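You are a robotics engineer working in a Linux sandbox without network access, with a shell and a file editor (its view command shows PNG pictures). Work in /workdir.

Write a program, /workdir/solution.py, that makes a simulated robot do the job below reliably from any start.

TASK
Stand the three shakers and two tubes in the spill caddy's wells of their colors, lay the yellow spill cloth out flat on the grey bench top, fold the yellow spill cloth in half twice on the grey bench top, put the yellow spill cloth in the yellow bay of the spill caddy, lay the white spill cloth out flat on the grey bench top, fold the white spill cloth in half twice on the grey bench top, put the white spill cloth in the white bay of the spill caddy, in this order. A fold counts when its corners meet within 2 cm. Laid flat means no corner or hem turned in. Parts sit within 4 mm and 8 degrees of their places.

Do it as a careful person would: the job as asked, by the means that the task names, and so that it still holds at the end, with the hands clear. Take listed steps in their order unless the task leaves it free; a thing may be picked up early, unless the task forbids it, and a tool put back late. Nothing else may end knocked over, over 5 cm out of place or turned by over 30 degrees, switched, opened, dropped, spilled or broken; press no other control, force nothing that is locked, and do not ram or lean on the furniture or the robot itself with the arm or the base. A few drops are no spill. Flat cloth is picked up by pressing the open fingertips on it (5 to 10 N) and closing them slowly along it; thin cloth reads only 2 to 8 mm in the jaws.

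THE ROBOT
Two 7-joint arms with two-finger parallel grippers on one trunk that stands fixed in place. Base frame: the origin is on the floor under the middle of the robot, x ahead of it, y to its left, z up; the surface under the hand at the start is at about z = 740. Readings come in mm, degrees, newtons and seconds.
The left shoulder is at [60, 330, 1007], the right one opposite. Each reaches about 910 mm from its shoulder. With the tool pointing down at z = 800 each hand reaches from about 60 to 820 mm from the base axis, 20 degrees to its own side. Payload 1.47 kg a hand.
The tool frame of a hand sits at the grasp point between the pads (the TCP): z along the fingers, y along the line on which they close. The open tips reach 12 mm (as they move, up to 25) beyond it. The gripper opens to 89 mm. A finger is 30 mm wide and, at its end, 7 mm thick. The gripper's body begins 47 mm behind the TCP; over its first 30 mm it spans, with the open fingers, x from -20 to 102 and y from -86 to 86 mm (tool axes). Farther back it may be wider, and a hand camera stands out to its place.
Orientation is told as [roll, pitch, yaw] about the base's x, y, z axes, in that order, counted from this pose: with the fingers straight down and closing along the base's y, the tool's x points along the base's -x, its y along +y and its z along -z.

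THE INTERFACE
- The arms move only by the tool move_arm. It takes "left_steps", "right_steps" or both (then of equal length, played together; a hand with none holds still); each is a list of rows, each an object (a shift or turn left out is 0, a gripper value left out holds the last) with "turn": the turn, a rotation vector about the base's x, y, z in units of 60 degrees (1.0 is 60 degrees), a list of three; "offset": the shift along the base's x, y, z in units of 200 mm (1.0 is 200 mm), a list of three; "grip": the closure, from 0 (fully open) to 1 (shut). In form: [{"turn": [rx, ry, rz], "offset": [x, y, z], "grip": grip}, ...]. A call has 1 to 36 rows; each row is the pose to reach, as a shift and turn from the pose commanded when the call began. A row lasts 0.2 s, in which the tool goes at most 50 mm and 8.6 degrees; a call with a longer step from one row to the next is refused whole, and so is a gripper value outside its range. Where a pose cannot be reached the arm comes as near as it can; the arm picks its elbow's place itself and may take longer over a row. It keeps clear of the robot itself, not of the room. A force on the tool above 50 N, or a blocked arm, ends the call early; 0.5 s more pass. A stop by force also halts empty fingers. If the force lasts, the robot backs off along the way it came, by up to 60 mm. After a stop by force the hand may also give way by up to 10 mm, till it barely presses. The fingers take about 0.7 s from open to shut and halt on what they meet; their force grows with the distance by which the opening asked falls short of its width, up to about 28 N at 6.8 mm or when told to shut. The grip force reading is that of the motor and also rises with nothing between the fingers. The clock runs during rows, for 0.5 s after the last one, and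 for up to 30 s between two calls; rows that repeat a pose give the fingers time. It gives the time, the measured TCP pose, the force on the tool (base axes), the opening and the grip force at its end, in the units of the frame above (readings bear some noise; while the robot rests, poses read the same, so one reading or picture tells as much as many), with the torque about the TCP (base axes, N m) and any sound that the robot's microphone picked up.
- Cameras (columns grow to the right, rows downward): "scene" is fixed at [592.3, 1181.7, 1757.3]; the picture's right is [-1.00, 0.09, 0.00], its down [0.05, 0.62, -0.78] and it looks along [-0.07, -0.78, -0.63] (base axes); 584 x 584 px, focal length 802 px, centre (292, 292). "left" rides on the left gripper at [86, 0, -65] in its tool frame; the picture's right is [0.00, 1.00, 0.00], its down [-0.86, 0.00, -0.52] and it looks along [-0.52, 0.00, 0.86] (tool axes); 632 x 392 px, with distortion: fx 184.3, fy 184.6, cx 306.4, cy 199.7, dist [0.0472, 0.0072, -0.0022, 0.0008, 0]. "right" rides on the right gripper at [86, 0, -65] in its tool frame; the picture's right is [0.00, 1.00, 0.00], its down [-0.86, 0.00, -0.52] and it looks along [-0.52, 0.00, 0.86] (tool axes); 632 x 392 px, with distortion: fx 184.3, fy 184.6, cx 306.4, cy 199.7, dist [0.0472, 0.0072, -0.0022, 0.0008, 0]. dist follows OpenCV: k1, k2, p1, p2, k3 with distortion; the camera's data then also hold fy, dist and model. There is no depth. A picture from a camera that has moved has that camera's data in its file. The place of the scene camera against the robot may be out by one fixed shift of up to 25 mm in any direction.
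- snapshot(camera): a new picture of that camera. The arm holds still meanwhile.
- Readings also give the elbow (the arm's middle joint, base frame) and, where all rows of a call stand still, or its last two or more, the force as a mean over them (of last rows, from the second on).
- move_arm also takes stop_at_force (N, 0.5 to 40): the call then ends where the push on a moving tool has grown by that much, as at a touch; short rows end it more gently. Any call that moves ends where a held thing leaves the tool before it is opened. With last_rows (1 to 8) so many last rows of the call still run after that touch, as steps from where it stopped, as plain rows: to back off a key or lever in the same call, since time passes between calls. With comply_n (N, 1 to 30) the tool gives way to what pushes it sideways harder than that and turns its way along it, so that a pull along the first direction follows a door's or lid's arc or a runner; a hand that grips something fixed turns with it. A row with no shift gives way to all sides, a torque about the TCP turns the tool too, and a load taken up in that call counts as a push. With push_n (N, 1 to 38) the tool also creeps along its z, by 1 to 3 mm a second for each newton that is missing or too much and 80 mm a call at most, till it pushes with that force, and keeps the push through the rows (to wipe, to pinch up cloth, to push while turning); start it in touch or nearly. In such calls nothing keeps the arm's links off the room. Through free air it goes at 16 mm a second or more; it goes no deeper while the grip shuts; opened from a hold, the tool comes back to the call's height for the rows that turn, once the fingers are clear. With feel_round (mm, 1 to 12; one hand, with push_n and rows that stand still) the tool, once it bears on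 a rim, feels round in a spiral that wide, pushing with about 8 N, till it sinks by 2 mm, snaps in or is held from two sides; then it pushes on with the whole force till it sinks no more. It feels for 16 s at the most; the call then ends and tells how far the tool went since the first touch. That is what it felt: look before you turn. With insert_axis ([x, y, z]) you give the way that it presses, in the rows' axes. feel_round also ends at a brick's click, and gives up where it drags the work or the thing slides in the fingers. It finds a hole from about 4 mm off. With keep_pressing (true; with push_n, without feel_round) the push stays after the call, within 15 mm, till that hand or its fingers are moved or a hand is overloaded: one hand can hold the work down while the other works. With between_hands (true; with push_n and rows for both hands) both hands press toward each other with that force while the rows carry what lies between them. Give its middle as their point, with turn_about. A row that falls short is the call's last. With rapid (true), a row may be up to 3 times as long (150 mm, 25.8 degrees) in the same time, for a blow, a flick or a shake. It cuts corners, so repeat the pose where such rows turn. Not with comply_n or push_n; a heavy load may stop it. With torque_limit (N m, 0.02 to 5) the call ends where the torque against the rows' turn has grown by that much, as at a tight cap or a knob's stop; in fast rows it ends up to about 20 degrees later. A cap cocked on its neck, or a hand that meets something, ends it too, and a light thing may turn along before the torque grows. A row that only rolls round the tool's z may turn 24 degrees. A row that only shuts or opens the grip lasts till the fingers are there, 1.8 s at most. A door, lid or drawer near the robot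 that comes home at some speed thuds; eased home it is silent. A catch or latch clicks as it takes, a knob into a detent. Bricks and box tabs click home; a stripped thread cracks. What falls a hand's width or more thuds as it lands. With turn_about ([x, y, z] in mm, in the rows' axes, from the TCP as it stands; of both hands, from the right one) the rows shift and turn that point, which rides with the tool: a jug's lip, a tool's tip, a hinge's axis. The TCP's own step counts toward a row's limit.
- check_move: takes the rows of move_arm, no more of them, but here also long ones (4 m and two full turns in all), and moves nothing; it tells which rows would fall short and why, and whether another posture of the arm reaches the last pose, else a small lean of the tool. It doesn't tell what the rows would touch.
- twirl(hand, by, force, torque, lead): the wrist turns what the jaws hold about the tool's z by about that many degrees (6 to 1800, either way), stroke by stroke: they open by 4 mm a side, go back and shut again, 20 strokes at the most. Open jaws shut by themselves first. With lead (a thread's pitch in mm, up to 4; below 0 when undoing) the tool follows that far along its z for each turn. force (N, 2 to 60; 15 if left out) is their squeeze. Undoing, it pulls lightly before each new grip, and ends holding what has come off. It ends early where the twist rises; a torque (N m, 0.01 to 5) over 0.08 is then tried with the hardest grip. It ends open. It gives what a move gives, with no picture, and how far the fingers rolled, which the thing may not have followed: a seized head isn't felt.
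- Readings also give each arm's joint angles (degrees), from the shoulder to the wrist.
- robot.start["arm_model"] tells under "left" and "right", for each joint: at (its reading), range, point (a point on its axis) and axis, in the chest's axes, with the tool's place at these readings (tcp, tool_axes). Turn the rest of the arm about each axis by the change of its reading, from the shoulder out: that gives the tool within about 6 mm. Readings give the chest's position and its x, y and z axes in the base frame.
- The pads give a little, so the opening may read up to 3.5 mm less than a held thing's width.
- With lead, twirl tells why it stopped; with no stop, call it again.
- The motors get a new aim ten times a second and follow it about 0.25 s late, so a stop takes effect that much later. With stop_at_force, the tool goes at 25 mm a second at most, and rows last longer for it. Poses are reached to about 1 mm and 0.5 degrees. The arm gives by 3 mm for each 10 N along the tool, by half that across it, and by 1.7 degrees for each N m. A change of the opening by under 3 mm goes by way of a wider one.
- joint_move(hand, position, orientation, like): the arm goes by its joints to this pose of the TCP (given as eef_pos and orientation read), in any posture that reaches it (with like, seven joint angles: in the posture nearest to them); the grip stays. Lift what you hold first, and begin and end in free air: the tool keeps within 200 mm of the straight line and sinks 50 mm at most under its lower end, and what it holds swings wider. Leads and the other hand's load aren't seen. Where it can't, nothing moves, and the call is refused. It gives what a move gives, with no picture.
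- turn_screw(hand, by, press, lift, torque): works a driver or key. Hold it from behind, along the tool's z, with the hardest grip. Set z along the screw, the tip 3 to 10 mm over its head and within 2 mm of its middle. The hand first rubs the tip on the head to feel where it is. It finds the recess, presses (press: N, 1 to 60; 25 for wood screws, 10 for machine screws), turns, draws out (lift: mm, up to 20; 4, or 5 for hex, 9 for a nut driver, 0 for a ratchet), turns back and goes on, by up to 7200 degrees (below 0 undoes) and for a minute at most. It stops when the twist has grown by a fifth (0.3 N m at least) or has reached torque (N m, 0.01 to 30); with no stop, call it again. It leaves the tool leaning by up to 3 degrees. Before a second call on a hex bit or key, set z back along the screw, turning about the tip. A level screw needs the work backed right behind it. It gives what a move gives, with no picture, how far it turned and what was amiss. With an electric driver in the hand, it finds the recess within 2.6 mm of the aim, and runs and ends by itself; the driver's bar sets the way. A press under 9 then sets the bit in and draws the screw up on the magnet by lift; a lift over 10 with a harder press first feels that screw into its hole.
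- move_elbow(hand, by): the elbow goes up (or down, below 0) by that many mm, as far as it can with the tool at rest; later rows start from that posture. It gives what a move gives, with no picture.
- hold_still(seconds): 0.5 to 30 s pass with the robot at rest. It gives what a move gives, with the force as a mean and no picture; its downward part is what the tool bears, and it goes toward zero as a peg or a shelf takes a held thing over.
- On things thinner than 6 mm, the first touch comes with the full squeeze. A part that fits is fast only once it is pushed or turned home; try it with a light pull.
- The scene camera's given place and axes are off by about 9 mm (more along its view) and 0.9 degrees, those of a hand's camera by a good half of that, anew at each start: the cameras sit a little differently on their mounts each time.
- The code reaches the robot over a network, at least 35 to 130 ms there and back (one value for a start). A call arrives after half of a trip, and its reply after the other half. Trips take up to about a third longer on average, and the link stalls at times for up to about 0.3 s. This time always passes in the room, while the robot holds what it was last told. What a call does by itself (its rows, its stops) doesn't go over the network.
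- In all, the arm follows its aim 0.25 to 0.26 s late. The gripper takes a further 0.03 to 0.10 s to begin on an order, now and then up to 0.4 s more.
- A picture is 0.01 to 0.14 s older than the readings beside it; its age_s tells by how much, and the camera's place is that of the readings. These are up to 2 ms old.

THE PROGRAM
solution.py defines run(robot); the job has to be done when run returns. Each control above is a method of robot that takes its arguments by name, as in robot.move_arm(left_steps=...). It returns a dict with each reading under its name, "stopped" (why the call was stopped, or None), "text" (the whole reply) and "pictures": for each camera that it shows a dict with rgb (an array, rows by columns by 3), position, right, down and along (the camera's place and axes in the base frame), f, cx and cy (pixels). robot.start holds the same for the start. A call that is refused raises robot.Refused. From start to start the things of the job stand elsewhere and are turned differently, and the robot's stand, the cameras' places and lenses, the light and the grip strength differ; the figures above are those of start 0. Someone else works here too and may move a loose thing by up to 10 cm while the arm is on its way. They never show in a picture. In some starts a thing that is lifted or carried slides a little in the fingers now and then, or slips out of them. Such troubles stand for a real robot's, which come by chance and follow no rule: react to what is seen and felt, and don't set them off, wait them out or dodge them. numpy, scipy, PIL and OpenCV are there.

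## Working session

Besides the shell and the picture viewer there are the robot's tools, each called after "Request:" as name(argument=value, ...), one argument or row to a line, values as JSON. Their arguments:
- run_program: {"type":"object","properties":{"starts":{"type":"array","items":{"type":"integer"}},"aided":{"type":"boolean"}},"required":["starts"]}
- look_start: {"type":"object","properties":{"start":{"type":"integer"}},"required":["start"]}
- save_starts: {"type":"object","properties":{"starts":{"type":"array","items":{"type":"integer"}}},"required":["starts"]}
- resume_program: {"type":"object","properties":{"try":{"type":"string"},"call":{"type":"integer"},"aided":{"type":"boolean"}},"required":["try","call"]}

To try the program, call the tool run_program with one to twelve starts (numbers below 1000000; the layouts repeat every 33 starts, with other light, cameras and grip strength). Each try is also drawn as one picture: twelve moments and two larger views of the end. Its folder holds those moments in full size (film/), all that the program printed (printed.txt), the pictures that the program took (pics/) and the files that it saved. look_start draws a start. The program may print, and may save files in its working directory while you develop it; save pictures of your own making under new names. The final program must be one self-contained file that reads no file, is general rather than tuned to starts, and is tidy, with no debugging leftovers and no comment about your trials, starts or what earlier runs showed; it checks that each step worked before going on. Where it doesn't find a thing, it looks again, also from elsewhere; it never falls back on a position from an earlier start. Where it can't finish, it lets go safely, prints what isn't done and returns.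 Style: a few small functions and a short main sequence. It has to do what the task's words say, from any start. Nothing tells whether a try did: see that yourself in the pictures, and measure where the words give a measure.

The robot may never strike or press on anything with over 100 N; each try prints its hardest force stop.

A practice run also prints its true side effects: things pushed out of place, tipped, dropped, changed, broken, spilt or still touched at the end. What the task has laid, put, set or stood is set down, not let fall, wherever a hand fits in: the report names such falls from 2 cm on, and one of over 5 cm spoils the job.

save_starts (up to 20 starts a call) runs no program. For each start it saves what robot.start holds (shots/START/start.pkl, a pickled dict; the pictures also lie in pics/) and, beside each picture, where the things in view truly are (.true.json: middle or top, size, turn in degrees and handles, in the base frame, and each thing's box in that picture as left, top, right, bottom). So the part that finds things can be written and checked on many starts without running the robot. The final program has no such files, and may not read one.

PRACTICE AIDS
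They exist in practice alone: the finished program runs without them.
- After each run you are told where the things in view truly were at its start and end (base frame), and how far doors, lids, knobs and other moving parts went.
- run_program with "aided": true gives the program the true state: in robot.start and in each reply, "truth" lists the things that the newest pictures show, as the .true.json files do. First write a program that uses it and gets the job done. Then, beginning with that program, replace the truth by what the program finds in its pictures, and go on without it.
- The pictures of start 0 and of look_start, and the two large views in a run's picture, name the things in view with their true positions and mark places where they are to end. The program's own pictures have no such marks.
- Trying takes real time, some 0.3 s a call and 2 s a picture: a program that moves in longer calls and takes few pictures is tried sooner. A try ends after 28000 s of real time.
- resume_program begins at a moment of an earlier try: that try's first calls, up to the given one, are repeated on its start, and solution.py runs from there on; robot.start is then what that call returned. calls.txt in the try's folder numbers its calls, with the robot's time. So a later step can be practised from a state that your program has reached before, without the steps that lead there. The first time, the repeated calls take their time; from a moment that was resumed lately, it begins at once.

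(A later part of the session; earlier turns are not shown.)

View /workdir/dev/view/a.png

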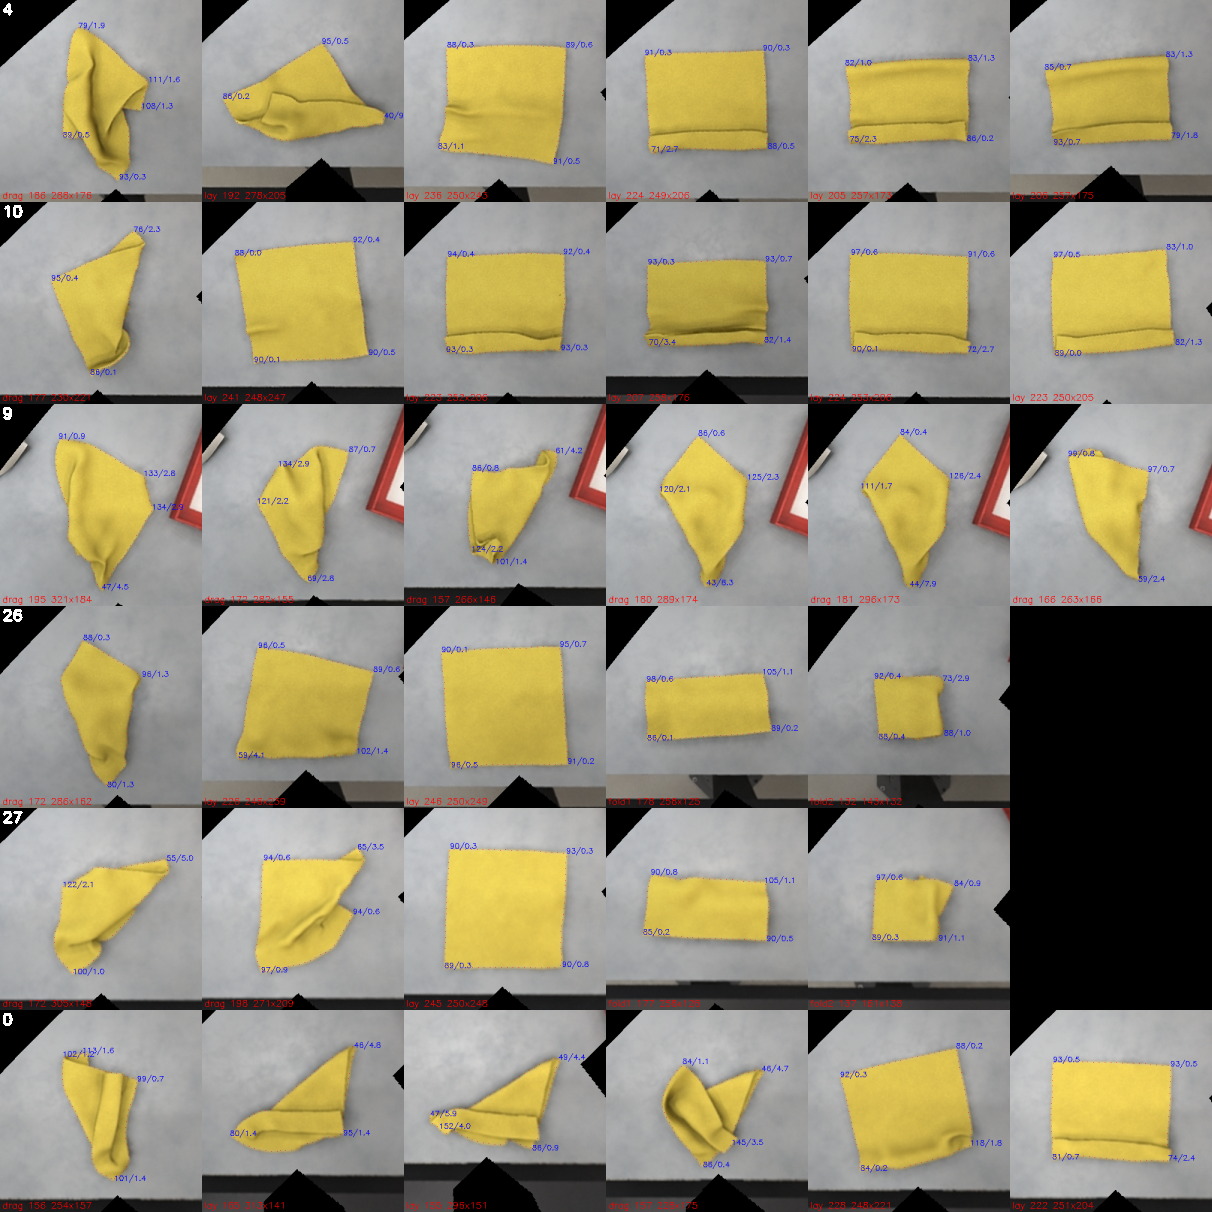

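```bash
cd /workdir; cat dev/strip.py; N=9 python3 dev/strip.py 013 yellow 0.4 2 5 13 16 20 31; cat dev/parts/10_core.py dev/parts/20_view.py
```

```text
"""strip.py run colour scale starts... : one row of outline pictures per start"""
import sys,glob,cv2,numpy as np
run,col,scale=sys.argv[1],sys.argv[2],float(sys.argv[3]); rows=[]; first=int(__import__('os').environ.get('FIRST',1)); N=int(__import__('os').environ.get('N',7))
for s in sys.argv[4:]:
    fs=sorted(glob.glob(f'/workdir/runs/{run}_start{s}/o_*{col}*.png')); fs=fs[first:first+N] if first>=0 else fs[first:]
    ims=[cv2.resize(cv2.imread(f),None,fx=scale,fy=scale,interpolation=cv2.INTER_AREA) for f in fs] or [np.zeros((20,20,3),'u1')]
    r=np.hstack(ims); cv2.putText(r,s,(2,14),0,.5,(255,255,255),2); rows.append(r)
W=max(r.shape[1] for r in rows); cv2.imwrite('/workdir/dev/view/a.png',np.vstack([np.pad(r,((0,0),(0,W-r.shape[1]),(0,0))) for r in rows]))
"""Stock the spill caddy: stand the bottles in their wells, then flatten, fold and stow both cloths.

A hand pose is [x, y, z, turn, lean_x, lean_y] in mm and degrees: `turn` is the compass direction of
the hand's camera side, and `lean` is the way and angle by which the fingers point off straight down.
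"""
import collections
import itertools
import math

import cv2
import numpy as np
from scipy import ndimage, optimize
from scipy.spatial.transform import Rotation

LEFT, RIGHT = "left", "right"
HANDS = (LEFT, RIGHT)
SIDE = {LEFT: 1.0, RIGHT: -1.0}
BENCH = 740.0
TIP = 24.5                  # the nearly shut fingertips reach this far beyond the TCP
FULL_OPEN = 88.6
TRAVEL = 990.0              # TCP height at which a hand, or a bottle in it, clears everything


class Trouble(Exception):
    """A step did not work out."""


# ---------------------------------------------------------------- geometry

def unit(v):
    return np.asarray(v, float) / max(np.linalg.norm(v), 1e-9)


def perp(v):
    return np.array([-v[1], v[0]])


def heading(v):
    return math.degrees(math.atan2(v[1], v[0]))


def towards(degrees):
    return np.array([math.cos(math.radians(degrees)), math.sin(math.radians(degrees))])


def wrap(degrees):
    return (degrees + 180.0) % 360.0 - 180.0


def gap(a, b):
    return float(np.linalg.norm(np.asarray(a)[:2] - np.asarray(b)[:2]))


def pose(xy, z, turn, lean=(0.0, 0.0)):
    return np.array([xy[0], xy[1], z, turn, lean[0], lean[1]], float)


def raised(p, dz):
    return p + [0, 0, dz, 0, 0, 0]


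def at_height(p, z):
    return raised(p, z - p[2])


def tool_axes(p):
    c, s = towards(p[3])
    lean = Rotation.from_rotvec([p[5], -p[4], 0.0], degrees=True).as_matrix()
    return lean @ np.array([[c, s, 0.0], [s, -c, 0.0], [0.0, 0.0, -1.0]])


# ---------------------------------------------------------------- the arms

UPPER_ARM, FOREARM, WRIST_OFFSET, WRIST_TO_TCP = 297.7, 351.2, 76.0, 247.0
FOREARM_KINK = math.radians(12.8)


def shoulder(hand):
    return np.array([60.0, 330.0 * SIDE[hand], 1007.0])


def bearing(hand, xy):
    return heading(np.asarray(xy)[:2] - shoulder(hand)[:2])


def wrist_turn(hand, xy, direction):
    """The value of `turn` for that direction which lies within the wrist's range at xy."""
    return bearing(hand, xy) + wrap(direction - bearing(hand, xy))


def slack(hand, p):
    """How far (roughly in mm) a pose is from the arm's limits with the elbow up; below 0 is out of reach."""
    axes = tool_axes(p)
    z, radial = axes[:, 2], np.zeros(3)
    for _ in range(3):
        span = p[:3] - WRIST_TO_TCP * z - WRIST_OFFSET * radial - shoulder(hand)
        length, along, level = np.linalg.norm(span), unit(span), unit([*perp(span), 0.0])
        cosine = (FOREARM ** 2 + length ** 2 - UPPER_ARM ** 2) / (2 * FOREARM * length)
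        droop = math.acos(np.clip(cosine, -1, 1)) + FOREARM_KINK
        under = math.cos(droop) * np.cross(level, along) - math.sin(droop) * along
        twist = math.atan(z @ level / (z @ under + math.copysign(0.1, z @ under)))
        radial = unit(np.cross(z, math.cos(twist) * level - math.sin(twist) * under))
    roll = math.degrees(math.atan2(np.cross(axes[:, 0], radial) @ z, axes[:, 0] @ radial))
    nominal = p[3] - bearing(hand, p)
    roll = nominal + wrap(roll - nominal)
    return min(UPPER_ARM + FOREARM - 3 - length, length - 165, 2 * (163 - abs(roll)), 3 * (68 - abs(math.degrees(twist))))


def way_slack(hand, poses):
    """The least slack along straight moves through the poses."""
    halves = [(a + b) / 2 for a, b in zip(poses, poses[1:])]
    return min(slack(hand, p) for p in [*poses, *halves])


def closure(opening):
    return float(np.clip(1 - opening / FULL_OPEN, 0, 1))


class Rig:
    """The robot, with its latest readings and the corrections found for its hand cameras."""

    def __init__(self, robot):
        self.robot = robot
        self.pose, self.aim = {}, {}
        self.mount = {hand: np.zeros(6) for hand in HANDS}
        self.balance = {hand: np.ones(3) for hand in HANDS}
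        self.note(robot.start, dict.fromkeys(HANDS))

    def note(self, reply, aims):
        """Takes in a reply; `aims` gives the poses that were commanded, or None where the robot chose its own."""
        self.reply = reply
        for hand in HANDS:
            axes = Rotation.from_euler("xyz", reply[hand + "_orientation"], degrees=True).as_matrix() * [-1, 1, -1]
            lean = unit(axes[:2, 2]) * math.degrees(math.acos(np.clip(-axes[2, 2], -1, 1)))
            upright = tool_axes(pose((0, 0), 0, 0, lean)).T @ axes[:, 0]
            place = reply[hand + "_eef_pos"]
            rough = bearing(hand, place) + SIDE[hand] * reply[hand + "_joint angles"][6]
            self.pose[hand] = np.array([*place, rough + wrap(-heading(upright) - rough), *lean])
        for hand, aim in aims.items():
            kept = aim is not None and not reply.get("stopped") and np.linalg.norm(aim - self.pose[hand]) < 6
            self.aim[hand] = 0.8 * aim + 0.2 * self.pose[hand] if kept else self.pose[hand].copy()

    def opening(self, hand):
        return self.reply[hand + "_opening"]

    def force(self, hand):
        return np.array(self.reply[hand + "_contact_force"])

    def rows(self, hand, path, opening):
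        start = self.aim[hand]
        back = tool_axes(start).T
        grip = {} if opening is None else {"grip": closure(opening)}
        return [{"offset": ((p - start)[:3] / 200).tolist(),
                 "turn": (Rotation.from_matrix(tool_axes(p) @ back).as_rotvec(degrees=True) / 60).tolist(), **grip}
                for p in path]

    def move(self, ways, step=42.0, opening=None, settle=0, **options):
        """Moves hands together along straight legs ({hand: pose or poses}); tells whether they arrived."""
        ways = {hand: np.vstack([self.aim[hand], way]) for hand, way in ways.items()}
        legs = np.stack([np.diff(way, axis=0) for way in ways.values()])
        counts = np.maximum(np.linalg.norm(legs[..., :3], axis=2) / step, np.linalg.norm(legs[..., 3:], axis=2) / 7.5)
        marks = np.r_[0, np.cumsum(np.maximum(np.ceil(counts.max(axis=0)), 1))]
        ticks = np.arange(1, marks[-1] + 1 + settle)
        paths = {hand: np.stack([np.interp(ticks, marks, way[:, k]) for k in range(6)], 1) for hand, way in ways.items()}
        done = 0
        while done < len(ticks):
            swing = np.max([abs(path[done:, 3] - self.pose[hand][3]) for hand, path in paths.items()], axis=0)
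            end = done + max(1, min(36, int(np.sum(np.maximum.accumulate(swing) < 170))))
            steps = {hand + "_steps": self.rows(hand, path[done:end], opening) for hand, path in paths.items()}
            self.note(self.robot.move_arm(**steps, **options), {hand: path[end - 1] for hand, path in paths.items()})
            if self.reply["stopped"] or any(np.linalg.norm(self.pose[hand] - path[end - 1]) > 22 for hand, path in paths.items()):
                return False
            done = end
        return True

    def fingers(self, hands, openings, **options):
        rows = [{"grip": closure(opening)} for opening in openings]
        reply = self.robot.move_arm(**{hand + "_steps": rows for hand in hands}, **options)
        self.note(reply, dict.fromkeys(hands) if options else {})

    def look(self, hand):
        picture = self.robot.snapshot(camera=hand)["pictures"][hand]
        return View(picture, self.mount[hand], self.balance[hand], self.pose[hand], self.opening(hand))


# ---------------------------------------------------------------- pictures

CAMERA_IN_TOOL = np.array([86.0, 0.0, -65.0])


class Grid:
    """A level raster over the bench: the first index runs along x, the second along y."""

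    def __init__(self, low, high, step):
        self.low, self.step = np.array(low[:2], float), step
        counts = np.round((np.array(high[:2]) - self.low) / step).astype(int) + 1
        self.xy = self.low + step * np.stack(np.indices(counts), -1)

    @classmethod
    def around(cls, centre, reach, step):
        return cls(np.array(centre[:2]) - reach, np.array(centre[:2]) + reach, step)

    def at(self, z):
        return np.dstack([self.xy, np.full(self.xy.shape[:2], float(z))])

    def place(self, index):
        return self.low + self.step * np.asarray(index, float)

    def peak(self, score):
        """Place and height of the highest point of a score map, finer than the raster."""
        index = np.array(np.unravel_index(np.argmax(score), score.shape))
        fine = index.astype(float)
        for axis, d in enumerate(np.eye(2, dtype=int)):
            if 0 < index[axis] < score.shape[axis] - 1:
                a, b, c = (score[tuple(index + k * d)] for k in (-1, 0, 1))
                fine[axis] += 0.5 * (a - c) / min(a - 2 * b + c, -1e-9)
        return self.place(fine), float(score.max())


BENCH_GRID = Grid((150, -950), (1100, 750), 4.0)


def box_corners(x, y, z):
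    return np.array(list(itertools.product(x, y, z)), float)


class View:
    """One picture of a hand camera; `mount` and `balance` are that camera's corrections."""

    def __init__(self, picture, mount, balance, hand_pose, opening):
        self.picture, self.mount, self.balance = picture, mount, balance
        self.rgb = np.asarray(picture["rgb"], np.float32)
        self.clear = np.zeros(self.rgb.shape[:2], np.uint8)
        self.clear[2:-2, 2:-2] = 1
        half, parts = opening / 2, [box_corners((-40, 46), (-75, 75), (-62, -42))]
        for side in (-1, 1):
            parts.append(box_corners((-21, 21), (side * (half - 7), side * (half + 19)), (-25, 22 if half > 40 else 31)))
            parts.append(box_corners((-24, 24), (side * (half - 7), side * (half + 44)), (-60, -14)))
        for part in parts:
            outline = self.pixels(hand_pose[:3] + part @ tool_axes(hand_pose).T, np.zeros(6))
            cv2.fillConvexPoly(self.clear, cv2.convexHull(outline.astype(np.int32)), 0)

    def frame(self, mount=None):
        mount = self.mount if mount is None else mount
        axes = np.stack([self.picture[k] for k in ("right", "down", "along")], 1)
        return self.picture["position"] + axes @ mount[:3], axes @ Rotation.from_rotvec(mount[3:], degrees=True).as_matrix()

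    @property
    def place(self):
        return self.frame()[0]

    def pixels(self, points, mount=None):
        place, axes = self.frame(mount)
        local = (points - place) @ axes
        depth = np.maximum(local[..., 2], 1e-3)
        x, y = np.clip(local[..., 0] / depth, -2.5, 2.5), np.clip(local[..., 1] / depth, -2.5, 2.5)
        k1, k2, p1, p2, k3 = self.picture.get("dist", np.zeros(5))
        r2 = x * x + y * y
        radial = 1 + r2 * (k1 + r2 * (k2 + r2 * k3))
        u = x * radial + 2 * p1 * x * y + p2 * (r2 + 2 * x * x)
        v = y * radial + p1 * (r2 + 2 * y * y) + 2 * p2 * x * y
        f = self.picture["f"]
        return np.stack([f * u + self.picture["cx"], self.picture.get("fy", f) * v + self.picture["cy"]], -1)

    def sample(self, points):
        """Colours at a 2-D array of points, balanced so that the bench is grey, and which points are in sight."""
        uv = self.pixels(points).astype(np.float32)
        rgb = cv2.remap(self.rgb, uv, None, cv2.INTER_CUBIC, borderMode=cv2.BORDER_REPLICATE)
        return (np.clip(rgb, 1, 255) * self.balance).astype(np.float32), cv2.remap(self.clear, uv, None, cv2.INTER_NEAREST) > 0

    def steepness(self, points):
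        """Cosine of the angle between the line of sight and straight down."""
        rays = self.place - points
        return rays[..., 2] / np.linalg.norm(rays, axis=-1)


def hue_and_saturation(rgb):
    hsv = cv2.cvtColor(rgb, cv2.COLOR_RGB2HSV)
    return hsv[..., 0], hsv[..., 1]


HUES = {"red": (3, 13, 0.38), "orange": (27, 11, 0.45), "yellow": (50, 13, 0.33),
        "green": (125, 35, 0.28), "blue": (220, 20, 0.30), "purple": (280, 28, 0.26)}


def coloured(rgb, colour):
    hue, saturation = hue_and_saturation(rgb)
    if colour == "black":
        value = rgb.max(-1)
        surroundings = cv2.morphologyEx(value, cv2.MORPH_CLOSE, np.ones((25, 25), np.uint8))
        return (value < 0.64 * np.minimum(surroundings, 1.08 * np.median(value))) & (saturation < 0.3)
    middle, spread, least = HUES[colour]
    return (abs(wrap(hue - middle)) < spread) & (saturation > least) & (rgb.max(-1) > 25)


def warmth(rgb):
    """Log ratio of red to blue: zero on the bench, whatever the shade, and above it on white cloth."""
    return np.log(rgb[..., 0] / rgb[..., 2])


def mosaic(views, grid, z, feature):
    """Mean of a feature over the views, each counting by how steeply it looks; and where any of them sees."""
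    points = grid.at(z)
    total, weights = 0.0, 0.0
    for view in views:
        rgb, seen = view.sample(points)
        weight = seen * np.maximum(view.steepness(points) - 0.35, 0) ** 4
        total, weights = total + weight * feature(rgb), weights + weight
    return (total / np.maximum(weights, 1e-12)).astype(np.float32), weights > 0


def biggest_blob(mask):
    labels, count = ndimage.label(mask)
    return labels == 1 + np.argmax(np.bincount(labels.ravel(), minlength=2)[1:]) if count else mask


def edge_match(view, centre, feature, shape, search):
    """Slides an outline over the level of `centre`, to where the feature steps up most on entering it.

    shape(offsets) gives the signed distance from the outline and which parts of it count.
    Returns the place and the height of the step, which is zero if the outline is out of sight.
    """
    size, step = 36.0, 0.75
    distance, used = shape(Grid.around((0, 0), size, step).xy)
    kernel = (-distance * np.exp(-distance ** 2 / 4.5) * used).astype(np.float32)
    grid = Grid.around(centre, size + step * round(search / step), step)
    rgb, seen = view.sample(grid.at(centre[2]))
    total = abs(kernel).sum()
    score = cv2.matchTemplate(feature(rgb).astype(np.float32), kernel * 2 / total, cv2.TM_CCORR)
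    hidden = cv2.matchTemplate((~seen).astype(np.float32), abs(kernel) / total, cv2.TM_CCORR)
    inner = Grid(grid.low + size, grid.xy[-1, -1] - size, step)
    place, strength = inner.peak(score * (hidden < 0.02))
    inside = abs(place - centre[:2]).max() < step * (round(search / step) - 0.6)
    return np.array([*place, centre[2]]), strength * inside


def camera_over(xy, height, turn, lean):
    """The hand pose that puts its camera at that height above xy."""
    p = pose((0, 0), 0, turn, lean * towards(turn))
    p[:3] = np.array([xy[0], xy[1], height]) - tool_axes(p) @ CAMERA_IN_TOOL
    return p
```

```bash
cd /workdir; cat dev/parts/40_room.py dev/parts/60_outline.py dev/parts/70_cloth.py
```

```text
# ---------------------------------------------------------------- keeping track of the room

PARKED = {hand: pose((340, 400 * SIDE[hand]), 1030, 0) for hand in HANDS}
SURVEY = [
    {LEFT: pose((430, 380), 1070, 0, (14, 0)), RIGHT: pose((480, -330), 1080, 0, (18, 0))},
    {LEFT: pose((620, 230), 1070, 0, (40, 0)), RIGHT: pose((620, -150), 1070, 0, (40, 0))},
    {LEFT: pose((400, 260), 1070, 0, (14, 0)), RIGHT: pose((430, -30), 1070, 0, (14, 0))},
]


def other(hand):
    return LEFT if hand == RIGHT else RIGHT


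def hand_boxes(opening):
    """Lowest and highest corners of boxes that hold the hand, in the tool's axes."""
    half = opening / 2
    return np.array([[(-16, -half - 12, -15), (16, half + 12, TIP)],
                     [(-20, -half - 42, -47), (20, half + 42, -15)],
                     [(-25, -80, -80), (105, 80, -47)],
                     [(-70, -55, -300), (105, 55, -77)]], float)


class Room:
    """Where the bench, the caddy and the bottles were last seen."""

    def __init__(self):
        self.low = self.high = self.caddy = self.bare = self.zone = None
        self.cloths = {}
        self.bottles = {}           # colour: [x, y] if standing, [x, y, direction] if fallen, None if not known
        self.seated = set()
        self.misses = []            # (colour, place) of sightings that a close look did not bear out

    def well(self, colour):
        return on_caddy(self.caddy, BOTTLES[colour][2], RIM)[:2]

    def inside(self, xy):
        """Distance of points from the edge of the bench, below zero outside."""
        return np.minimum(xy - self.low, self.high - xy).min(axis=-1)

    def obstacles(self, without):
        cells = Grid(-CADDY_HALF, CADDY_HALF, 12.0).xy.reshape(-1, 2)
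        in_bay = np.any([(abs(cells - bay) < 82).all(-1) for bay in BAYS.values()], axis=0)
        points = [on_caddy(self.caddy, cell, RIM) for cell in cells[~in_bay]]
        for colour, (radius, height, _) in BOTTLES.items():
            xy = self.well(colour) if colour in self.seated else self.bottles.get(colour)
            if xy is not None and colour != without:
                points += [[*(xy[:2] + radius * towards(a)), z] for a in range(0, 360, 30) for z in np.linspace(BENCH, FLOOR + height, 7)]
        return np.array(points)

    def clearance(self, p, opening, obstacles):
        """The least distance of the hand from the obstacles and from the walls behind and right of the bench."""
        axes, boxes = tool_axes(p), hand_boxes(opening)
        local = ((obstacles - p[:3]) @ axes)[:, None]
        apart = np.linalg.norm(np.maximum(np.maximum(boxes[:, 0] - local, local - boxes[:, 1]), 0), axis=-1).min()
        corners = p[:3] + np.vstack([box_corners(*box.T) for box in boxes]) @ axes.T
        return min(apart, self.high[0] - corners[:, 0].max() - 10, corners[:, 1].min() - self.low[1] - 10)


def rise(rig):
    """Brings low hands straight up, and inward as far as their reach asks."""
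    for hand in HANDS:
        if rig.pose[hand][2] < TRAVEL - 50:
            up = at_height(rig.pose[hand], TRAVEL - 40)
            while slack(hand, up) < min(0, slack(hand, rig.pose[hand])) and gap(up, shoulder(hand)) > 550:
                up[:2] -= 10 * towards(bearing(hand, up))
            rig.move({hand: [at_height(rig.pose[hand], max(rig.pose[hand][2], 890)), up]})


def travel(rig, hand, goal, **options):
    """Takes one hand to a pose in free air, with the other one out of its way."""
    ways = {hand: goal}
    if gap(rig.pose[other(hand)], PARKED[other(hand)]) > 20:
        rig.move({other(hand): PARKED[other(hand)]})
    return rig.move(ways, settle=2, **options)


def look_at(rig, hand, xy, height, turn=0.0, opening=FULL_OPEN):
    """A picture from as nearly above xy as the hand reaches; `turn` counts from the arm's own direction."""
    direction = bearing(hand, xy)
    choices = (camera_over(xy - back * towards(direction), height, direction + turn * share, lean)
               for back in range(0, 400, 25) for share in (1, 0.6) for lean in (14, 24, 34, 44))
    travel(rig, hand, next((p for p in choices if slack(hand, p) > 8), PARKED[hand]), opening=opening)
    return rig.look(hand)


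def sweep(rig):
    """Pictures of the whole bench from both hands."""
    rise(rig)
    views = []
    for stop in SURVEY:
        rig.move(stop, opening=FULL_OPEN, settle=2)
        views += [rig.look(hand) for hand in HANDS]
    return views


def first_survey(rig, room):
    """Finds the bench and the caddy, and corrects the right camera's mount on the caddy's marks."""
    views = sweep(rig)
    for view in views[-2:]:
        balance_colours(view)
    room.low, room.high = find_bench(views)
    for _ in range(3):
        rough = spot_caddy(views)
        if rough is not None:
            spot = on_caddy(rough, (50, 0), RIM)[:2]
            close = [look_at(rig, RIGHT, spot, height, turn) for height, turn in ((1040, -100), (1020, 0), (1040, 100))]
            room.caddy = fit_caddy([view for view in views[1::2] + close], rough, calibrate=True)
            if room.caddy is not None:
                return note_things(room, views + close)
        views = sweep(rig)
    raise Trouble("the spill caddy was not found")


def note_things(room, views):
    room.bare = mosaic(views, BENCH_GRID, BENCH, looks_like_bench)[0] > 0.5
    for colour in BAYS:
        mask = cloth_mask(views, room, colour, BENCH_GRID)[0]
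        if mask.any():
            room.cloths[colour] = BENCH_GRID.xy[mask].mean(axis=0)
    for colour in BOTTLES.keys() - room.seated:
        allowed = (room.inside(BENCH_GRID.xy) > 25) & (BENCH_GRID.xy[..., 0] > room.low[0] + 60 * (colour == "black"))
        for place in [place for name, place in room.misses if name == colour]:
            allowed &= np.linalg.norm(BENCH_GRID.xy - place[:2], axis=-1) > 25
        place, fit = spot_cap(views, colour, BENCH + BOTTLES[colour][1], BENCH_GRID, allowed)
        if fit < 0.42:
            place, fit = spot_fallen(views, colour, BENCH_GRID, allowed)
        room.bottles[colour] = place if fit > 0.42 else None


def survey(rig, room):
    views = sweep(rig)
    rough = spot_caddy(views)
    if rough is not None and np.linalg.norm(wrap(rough - room.caddy)) > 8:
        room.caddy = rough
    note_things(room, views)


def caddy_in_place(room, view):
    """Whether the picture shows the caddy where it was; small shifts are taken over."""
    exact = fit_caddy([view], room.caddy)
    if exact is not None:
        room.caddy = exact
        return True
    marks = caddy_marks(view, room.caddy, 5)
    return any(gap(view.pixels(on_caddy(room.caddy, local, local[2])), pixel) < 1.5 for local, pixel in marks)


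def find_caddy(rig, room, opening):
    """Looks for the caddy from above, with whatever the right hand holds."""
    for height, turn in ((1080, 0), (1110, 70), (1110, -70)):
        view = look_at(rig, RIGHT, room.caddy[:2], height, turn, opening)
        rough = spot_caddy([view])
        if rough is not None:
            exact = fit_caddy([view], rough)
            room.caddy = rough if exact is None else exact
            if exact is not None:
                return


# ---------------------------------------------------------------- seeing a cloth

SHEET = 250.0               # side of a spill cloth
CLOTH = BENCH + 3.0


def yellowness(rgb):
    hue = hue_and_saturation(rgb)[0]
    return (1 - rgb[..., 2] / rgb[..., 1]) * (abs(hue - 52) < 20) / 0.7


def whiteness(rgb):
    smooth = cv2.GaussianBlur(rgb, (0, 0), 1.0)
    vivid = ndimage.binary_dilation(hue_and_saturation(smooth)[1] > 0.24, iterations=2)
    level = 3 * warmth(smooth) + np.log(rgb[..., 1])
    dull = ~vivid & (rgb[..., 1] > 0.5 * np.median(rgb[..., 1]))
    return (level - np.percentile(level[dull], 42)) * ~vivid / 0.45 if dull.any() else 0 * level


CLOTH_FEATURES = {"yellow": yellowness, "white": whiteness}
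Corner = collections.namedtuple("Corner", "place back ahead angle flaw index")


class Outline:
    """The rim of a cloth as seen from above: points 1 mm apart, anticlockwise, and its corners."""

    def __init__(self, mask, grid):
        contour = max(cv2.findContours(mask.astype(np.uint8), cv2.RETR_EXTERNAL, cv2.CHAIN_APPROX_NONE)[0], key=len)
        loop = ndimage.gaussian_filter1d(grid.place(contour[:, 0, ::-1]), 1.2, axis=0, mode="wrap")
        loop = np.vstack([loop, loop[:1]])
        run = np.r_[0, np.cumsum(np.linalg.norm(np.diff(loop, axis=0), axis=1))]
        self.points = np.stack([np.interp(np.arange(run[-1]), run, loop[:, k]) for k in (0, 1)], 1)
        self.area, self.centre = mask.sum() * grid.step ** 2, grid.xy[mask].mean(axis=0)
        self.corners = [self.corner(index) for index in self.bends()]

    def bends(self, reach=22):
        back, ahead = (np.roll(self.points, k, 0) - self.points for k in (reach, -reach))
        angles = np.degrees(np.arctan2(ahead[:, 0] * back[:, 1] - ahead[:, 1] * back[:, 0], (back * ahead).sum(1))) % 360
        return np.flatnonzero((angles < 140) & (angles == ndimage.minimum_filter1d(angles, 2 * reach + 1, mode="wrap")))

    def corner(self, index):
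        """The bend at that point; its flaw is near zero if it is sharp and square, like a corner of the cloth."""
        lines = []
        for sign in (-1, 1):
            side = self.points.take(index + sign * np.arange(8, 42), axis=0, mode="wrap")
            direction = np.linalg.svd(side - side.mean(0))[2][0]
            lines += [side.mean(0), direction * np.sign(direction @ (side[-1] - side[0]))]
        start, back, end, ahead = lines
        tip = start + back * np.linalg.lstsq(np.c_[back, -ahead], end - start, rcond=None)[0][0]
        blunt = np.linalg.norm(self.points - tip, axis=1).min()
        angle = math.degrees(math.acos(np.clip(back @ ahead, -1, 1)))
        flaw = abs(angle - 88) / 16 + max(blunt - 2, 0) / 4
        return Corner(tip if blunt < 6 else self.points[index], back, ahead, angle, flaw, index)

    def box(self):
        """The smallest rectangle round the cloth: its middle, the direction of its long side, and both sides."""
        middle, sides, turn = cv2.minAreaRect(self.points.astype(np.float32))
        return np.array(middle), towards(turn + 90 * (sides[1] > sides[0])), max(sides), min(sides)


def cloth_mask(views, room, colour, grid):
    """The cells covered by that cloth, and the cells that are in sight."""
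    feature, seen = mosaic(views, grid, CLOTH, CLOTH_FEATURES[colour])
    valid = seen & (beyond_caddy(room.caddy, grid.xy) > 2) & (room.inside(grid.xy) > (14 if colour == "white" else -80))
    bare = (valid & ~ndimage.binary_dilation(feature > 0.45, iterations=int(12 / grid.step))).astype(np.float32)
    blur = lambda image: cv2.GaussianBlur(image, (0, 0), 45 / grid.step)
    mask = valid & (feature - blur(feature * bare) / (blur(bare) + 0.02) > 0.45)
    mask = ndimage.binary_fill_holes(ndimage.binary_closing(mask, iterations=2))
    return biggest_blob(ndimage.binary_opening(mask)), seen


def see_cloth(rig, room, colour):
    """The cloth's outline, from as many pictures as it takes to see all round it."""
    views, spot = [], room.cloths[colour]
    for attempt in range(6):
        hand = RIGHT if gap(room.cloths[colour], shoulder(RIGHT)) < 760 and room.cloths[colour][1] < room.zone[1] + 170 else LEFT
        views.append(look_at(rig, hand, spot, 1120))
        grid = Grid.around(room.cloths[colour], 330, 1.5)
        mask, seen = cloth_mask(views, room, colour, grid)
        if mask.sum() * grid.step ** 2 < 3000:
            survey(rig, room)
            views, spot = [], room.cloths[colour]
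            continue
        room.cloths[colour] = grid.xy[mask].mean(axis=0)
        unseen = ndimage.binary_dilation(mask, iterations=4) & ~seen
        if not unseen.any() or len(views) == 3:
            return report(Outline(mask, grid), views, colour)  #DEV
        spot = (grid.xy[biggest_blob(unseen)].mean(axis=0) * 2 + room.cloths[colour]) / 3
    raise Trouble(f"the {colour} cloth was not found")


def report(o, views, colour):  #DEV
    import glob  #DEV
    g = Grid.around(o.centre, 210, 1.25); im = np.dstack([mosaic(views, g, CLOTH, lambda r: r[..., k])[0] for k in (2, 1, 0)])  #DEV
    im = np.clip(im, 0, 255).astype("u1")[::-1, ::-1].copy(); px = lambda p: tuple(int(v) for v in ((g.xy[-1, -1] - p) / 1.25)[::-1])  #DEV
    for p in o.points[::12]: cv2.circle(im, px(p), 0, (0, 0, 255), 1)  #DEV
    for c in o.corners: cv2.putText(im, f"{c.angle:.0f}/{c.flaw:.1f}", px(c.place), 0, .4, (255, 0, 0), 1)  #DEV
    n = len(glob.glob("o_*.png")); b = o.box()  #DEV
    cv2.putText(im, f"{P.get('tag', '')} {o.area ** .5:.0f} {b[2]:.0f}x{b[3]:.0f}", (3, 330), 0, .5, (0, 0, 255), 1); cv2.imwrite(f"o_{n:02d}_{colour}.png", im)  #DEV
    print("SEE", n, colour, P.get("tag"), len(views), o.centre, f"side {o.area ** .5:.1f} box {b[2]:.1f} {b[3]:.1f}", [(round(c.angle), round(float(c.flaw), 1)) for c in o.corners])  #DEV
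    return o  #DEV
P = {}  #DEV


# ---------------------------------------------------------------- handling a cloth

TOUCH = CLOTH + TIP + 0.5   # TCP height with the fingertips on flat cloth
PINCH = 50.0                # opening from which a pleat is pinched up
ABOVE = 880.0


def choose_zone(room, colour):
    """The middle of the free lane on the bench in which that cloth is laid out and folded."""
    xy = BENCH_GRID.xy[BENCH_GRID.xy[..., 0] < 680]
    right = max([room.low[1], *xy[beyond_caddy(room.caddy, xy) < 8][:, 1]])
    left = room.high[1] - (160 if colour == "yellow" else 20)
    y = (left + right) / 2 if left - right < 440 else np.clip(20, right + 220, left - 220)
    room.zone = np.array([room.low[0] + 200, y])


def holding(rig, hands):
    return all(rig.opening(hand) > 1.2 for hand in hands)


def release(rig, hands):
    rig.fingers(hands, [PINCH])
    rig.move({hand: [raised(rig.aim[hand], 40), at_height(rig.aim[hand], max(ABOVE + 40, rig.aim[hand][2] + 40))] for hand in hands}, step=25)


def pinch(rig, grips, width=PINCH, force=7):
    """Pinches up a pleat under each hand; tells whether all of them hold cloth."""
    hands = list(grips)
    if len(hands) == 1:
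        travel(rig, hands[0], [at_height(grips[hands[0]], TRAVEL - 30), at_height(grips[hands[0]], ABOVE)], opening=width)
    else:
        rig.move({hand: [at_height(p, TRAVEL - 30), at_height(p, ABOVE)] for hand, p in grips.items()}, opening=width, settle=1)
    rig.move({hand: raised(p, 22) for hand, p in grips.items()}, step=25, settle=1)
    rig.move(grips, step=6)
    rig.fingers(hands, [width, width, width / 2, 0], push_n=force)
    if not holding(rig, hands):
        release(rig, hands)
    return rig.opening(hands[0]) < 20


def drag_out(rig, room, outline):
    """Lifts the cloth by its best corner till it hangs free, and draws it out along the lane."""
    options = []
    for corner in outline.corners:
        inward = unit(corner.back + corner.ahead)
        spot = corner.place + inward * 36
        for hand, flip, lean in itertools.product(HANDS, (0, 180), (0, 15, 30)):
            p = pose(spot, TOUCH + 3 * lean / 15, wrist_turn(hand, spot, heading(inward) + P.get("across", 90) + flip), lean * towards(bearing(hand, spot)))
            reach = way_slack(hand, [p, at_height(p, TRAVEL - 30)])
            if reach > 3 and room.inside(spot) > 35 and room.clearance(p, PINCH, room.obstacles(None)) > 5:
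                options.append((corner.flaw + lean / 20 - min(reach, 60) / 200, hand, p, inward))
    if not options:
        raise Trouble("no corner of the cloth is within reach")
    _, hand, p, inward = min(options, key=lambda option: option[0])
    if not pinch(rig, {hand: p}):
        return
    x, y = room.low[0] + 85, room.zone[1]
    facing = P.get("facing", 0)
    turn = p[3] + wrap(facing - heading(inward))
    turn = min((turn + k * 360 for k in (-1, 0, 1)), key=lambda t: abs(t - bearing(hand, room.zone)))
    if abs(turn - bearing(hand, room.zone)) > 135:
        turn = wrist_turn(hand, room.zone, turn + 180)
    print("drag", hand, p, turn)  #DEV
    lift = [at_height(p, 860), at_height(p, 950), pose((x + 290, y), 1090, turn, (20, 0))]
    if rig.move({hand: lift}, step=35, settle=3):
        side = P.get("side", 0)
        rig.move({hand: [pose((x + 300, y - side), 1070, turn, (20, 0)), pose((x + 40, y - side), 810, turn), pose((x, y + side), TOUCH + 6, turn)]}, step=28)
    release(rig, [hand])


def edge_grips(room, outline, first, second):
    """Poses for both hands at the ends of the hem between two corners, and their turns for laying it; or None."""
    ends = []
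    for corner, hem, inward in ((first, first.ahead, perp(first.ahead)), (second, second.back, -perp(second.back))):
        ends.append((corner.place + P.get("along", 20) * hem + P.get("inward", 28) * inward, heading(-hem)))
    ends.sort(key=lambda end: -end[0][1])
    for order in (ends, ends[::-1]):
        swing = wrap(90 - heading(order[0][0] - order[1][0]))
        for flips in ((0, 0), (180, 0), (0, 180)) if abs(swing) < 105 else ():
            grips, turns = {}, {}
            for hand, (spot, outward), flip in zip(HANDS, order, flips):
                grips[hand] = pose(spot, TOUCH, wrist_turn(hand, spot, outward + flip))
                turns[hand] = grips[hand][3] + swing + wrap(90 * SIDE[hand] + flip - grips[hand][3] - swing)
            ways = hem_way(room, turns, SHEET - 40)
            if all(way_slack(hand, [grips[hand], at_height(grips[hand], TRAVEL - 30), *ways[hand]]) > 0
                   and room.clearance(grips[hand], PINCH, room.obstacles(None)) > 5 for hand in HANDS):
                return grips, turns
    return None


def hem_way(room, turns, width):
    """The way of both hands that lays a hanging sheet down along the lane."""
    x, y = room.low[0] + 95, room.zone[1]
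    profile = [(240, 1010), (255, 975), (200, 915), (45, 795), (0, TOUCH + P.get("drop", 5))]
    return {hand: [pose((x + dx, y + SIDE[hand] * width / 2), z, turns[hand]) for dx, z in profile] for hand in HANDS}


def find_hem(room, outline):
    """Grips at the two best corners that lie one side's length apart, or None."""
    pairs = zip(outline.corners, outline.corners[1:] + outline.corners[:1])
    rated = [(a.flaw + b.flaw + abs(gap(a.place, b.place) - SHEET + 5) / 25, a, b) for a, b in pairs]
    for flaw, a, b in sorted(rated, key=lambda pair: pair[0]):
        plan = edge_grips(room, outline, a, b) if flaw < P.get("hemflaw", 3.5) and gap(a.place, b.place) > 200 else None
        if plan is not None:
            return plan
    return None


def lay_out(rig, room, grips, turns):
    """Lifts the cloth by one hem with both hands, draws the hem taut and lays the sheet down."""
    if not pinch(rig, grips):
        return
    width = gap(*grips.values())
    way = hem_way(room, turns, width)
    if rig.move({hand: [at_height(grips[hand], 900), way[hand][0]] for hand in HANDS}, step=30, settle=3):
        for _ in range(8):
            pull = (rig.force(RIGHT) - rig.force(LEFT))[1] / 2
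            if pull > 1.0 or width > SHEET - 30:
                break
            width += 7
            rig.move({hand: way[0] for hand, way in hem_way(room, turns, width).items()}, settle=3)
        print("taut", width, pull)  #DEV
        rig.move({hand: way[1:] for hand, way in hem_way(room, turns, width - P.get("ease", 5)).items()}, step=25)
    release(rig, HANDS)


def is_flat(outline):
    _, _, length, width = outline.box()
    square = len(outline.corners) == 4 and all(corner.flaw < 0.9 for corner in outline.corners)
    return square and width > SHEET - 14 and outline.area > 0.95 * length * width


def flatten(rig, room, colour):
    for _ in range(P.get("tries", 7)):
        outline = see_cloth(rig, room, colour)
        if is_flat(outline):
            return outline
        plan = find_hem(room, outline)
        P["tag"] = "drag" if plan is None else "lay"  #DEV
        if plan is None:
            drag_out(rig, room, outline)
        else:
            lay_out(rig, room, *plan)
        room.cloths[colour] = room.zone + [30, 0]
    raise Trouble(f"the {colour} cloth does not lie flat")


def fold_over(rig, grips, direction, width=PINCH, force=7):
    """Pinches a ridge along the line of the fold, lifts it till both halves hang, and lays it over that way."""
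    if not pinch(rig, grips, width, force):
        return
    half = (SHEET - width) / 2
    profile = [(0, 40), (-25, half + 5), (-45, half + P.get("high", 25)), (-45, half + P.get("high", 25)), (-25, half - 5), (55, 32), (85, P.get("foldz", 8))]
    lean = P.get("lean", 0)
    rig.move({hand: [p + [*(shift * direction), up, 0, *(-lean * direction * (k > 4))] for k, (shift, up) in enumerate(profile)] for hand, p in grips.items()}, step=18)
    release(rig, list(grips))


def first_fold(rig, room, outline):
    middle, axis, length, _ = outline.box()
    line = max((axis, -axis, perp(axis), -perp(axis)), key=lambda v: v[1])
    spots = {hand: middle + SIDE[hand] * line * (SHEET / 2 - P.get("inset", 30)) for hand in HANDS}
    grips = {hand: pose(spot, TOUCH, wrist_turn(hand, spot, heading(SIDE[hand] * line))) for hand, spot in spots.items()}
    fold_over(rig, grips, perp(line))
    return perp(line)


def second_fold(rig, room, outline, ridge_side):
    middle, axis, _, _ = outline.box()
    axis *= np.sign(axis[1])
    spot = middle + ridge_side * P.get("toridge", 0)
    fold_over(rig, {RIGHT: pose(spot, TOUCH + 4, wrist_turn(RIGHT, spot, heading(-perp(axis))))}, -axis, P.get("w2", PINCH), P.get("f2", 7))
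    return -axis
```

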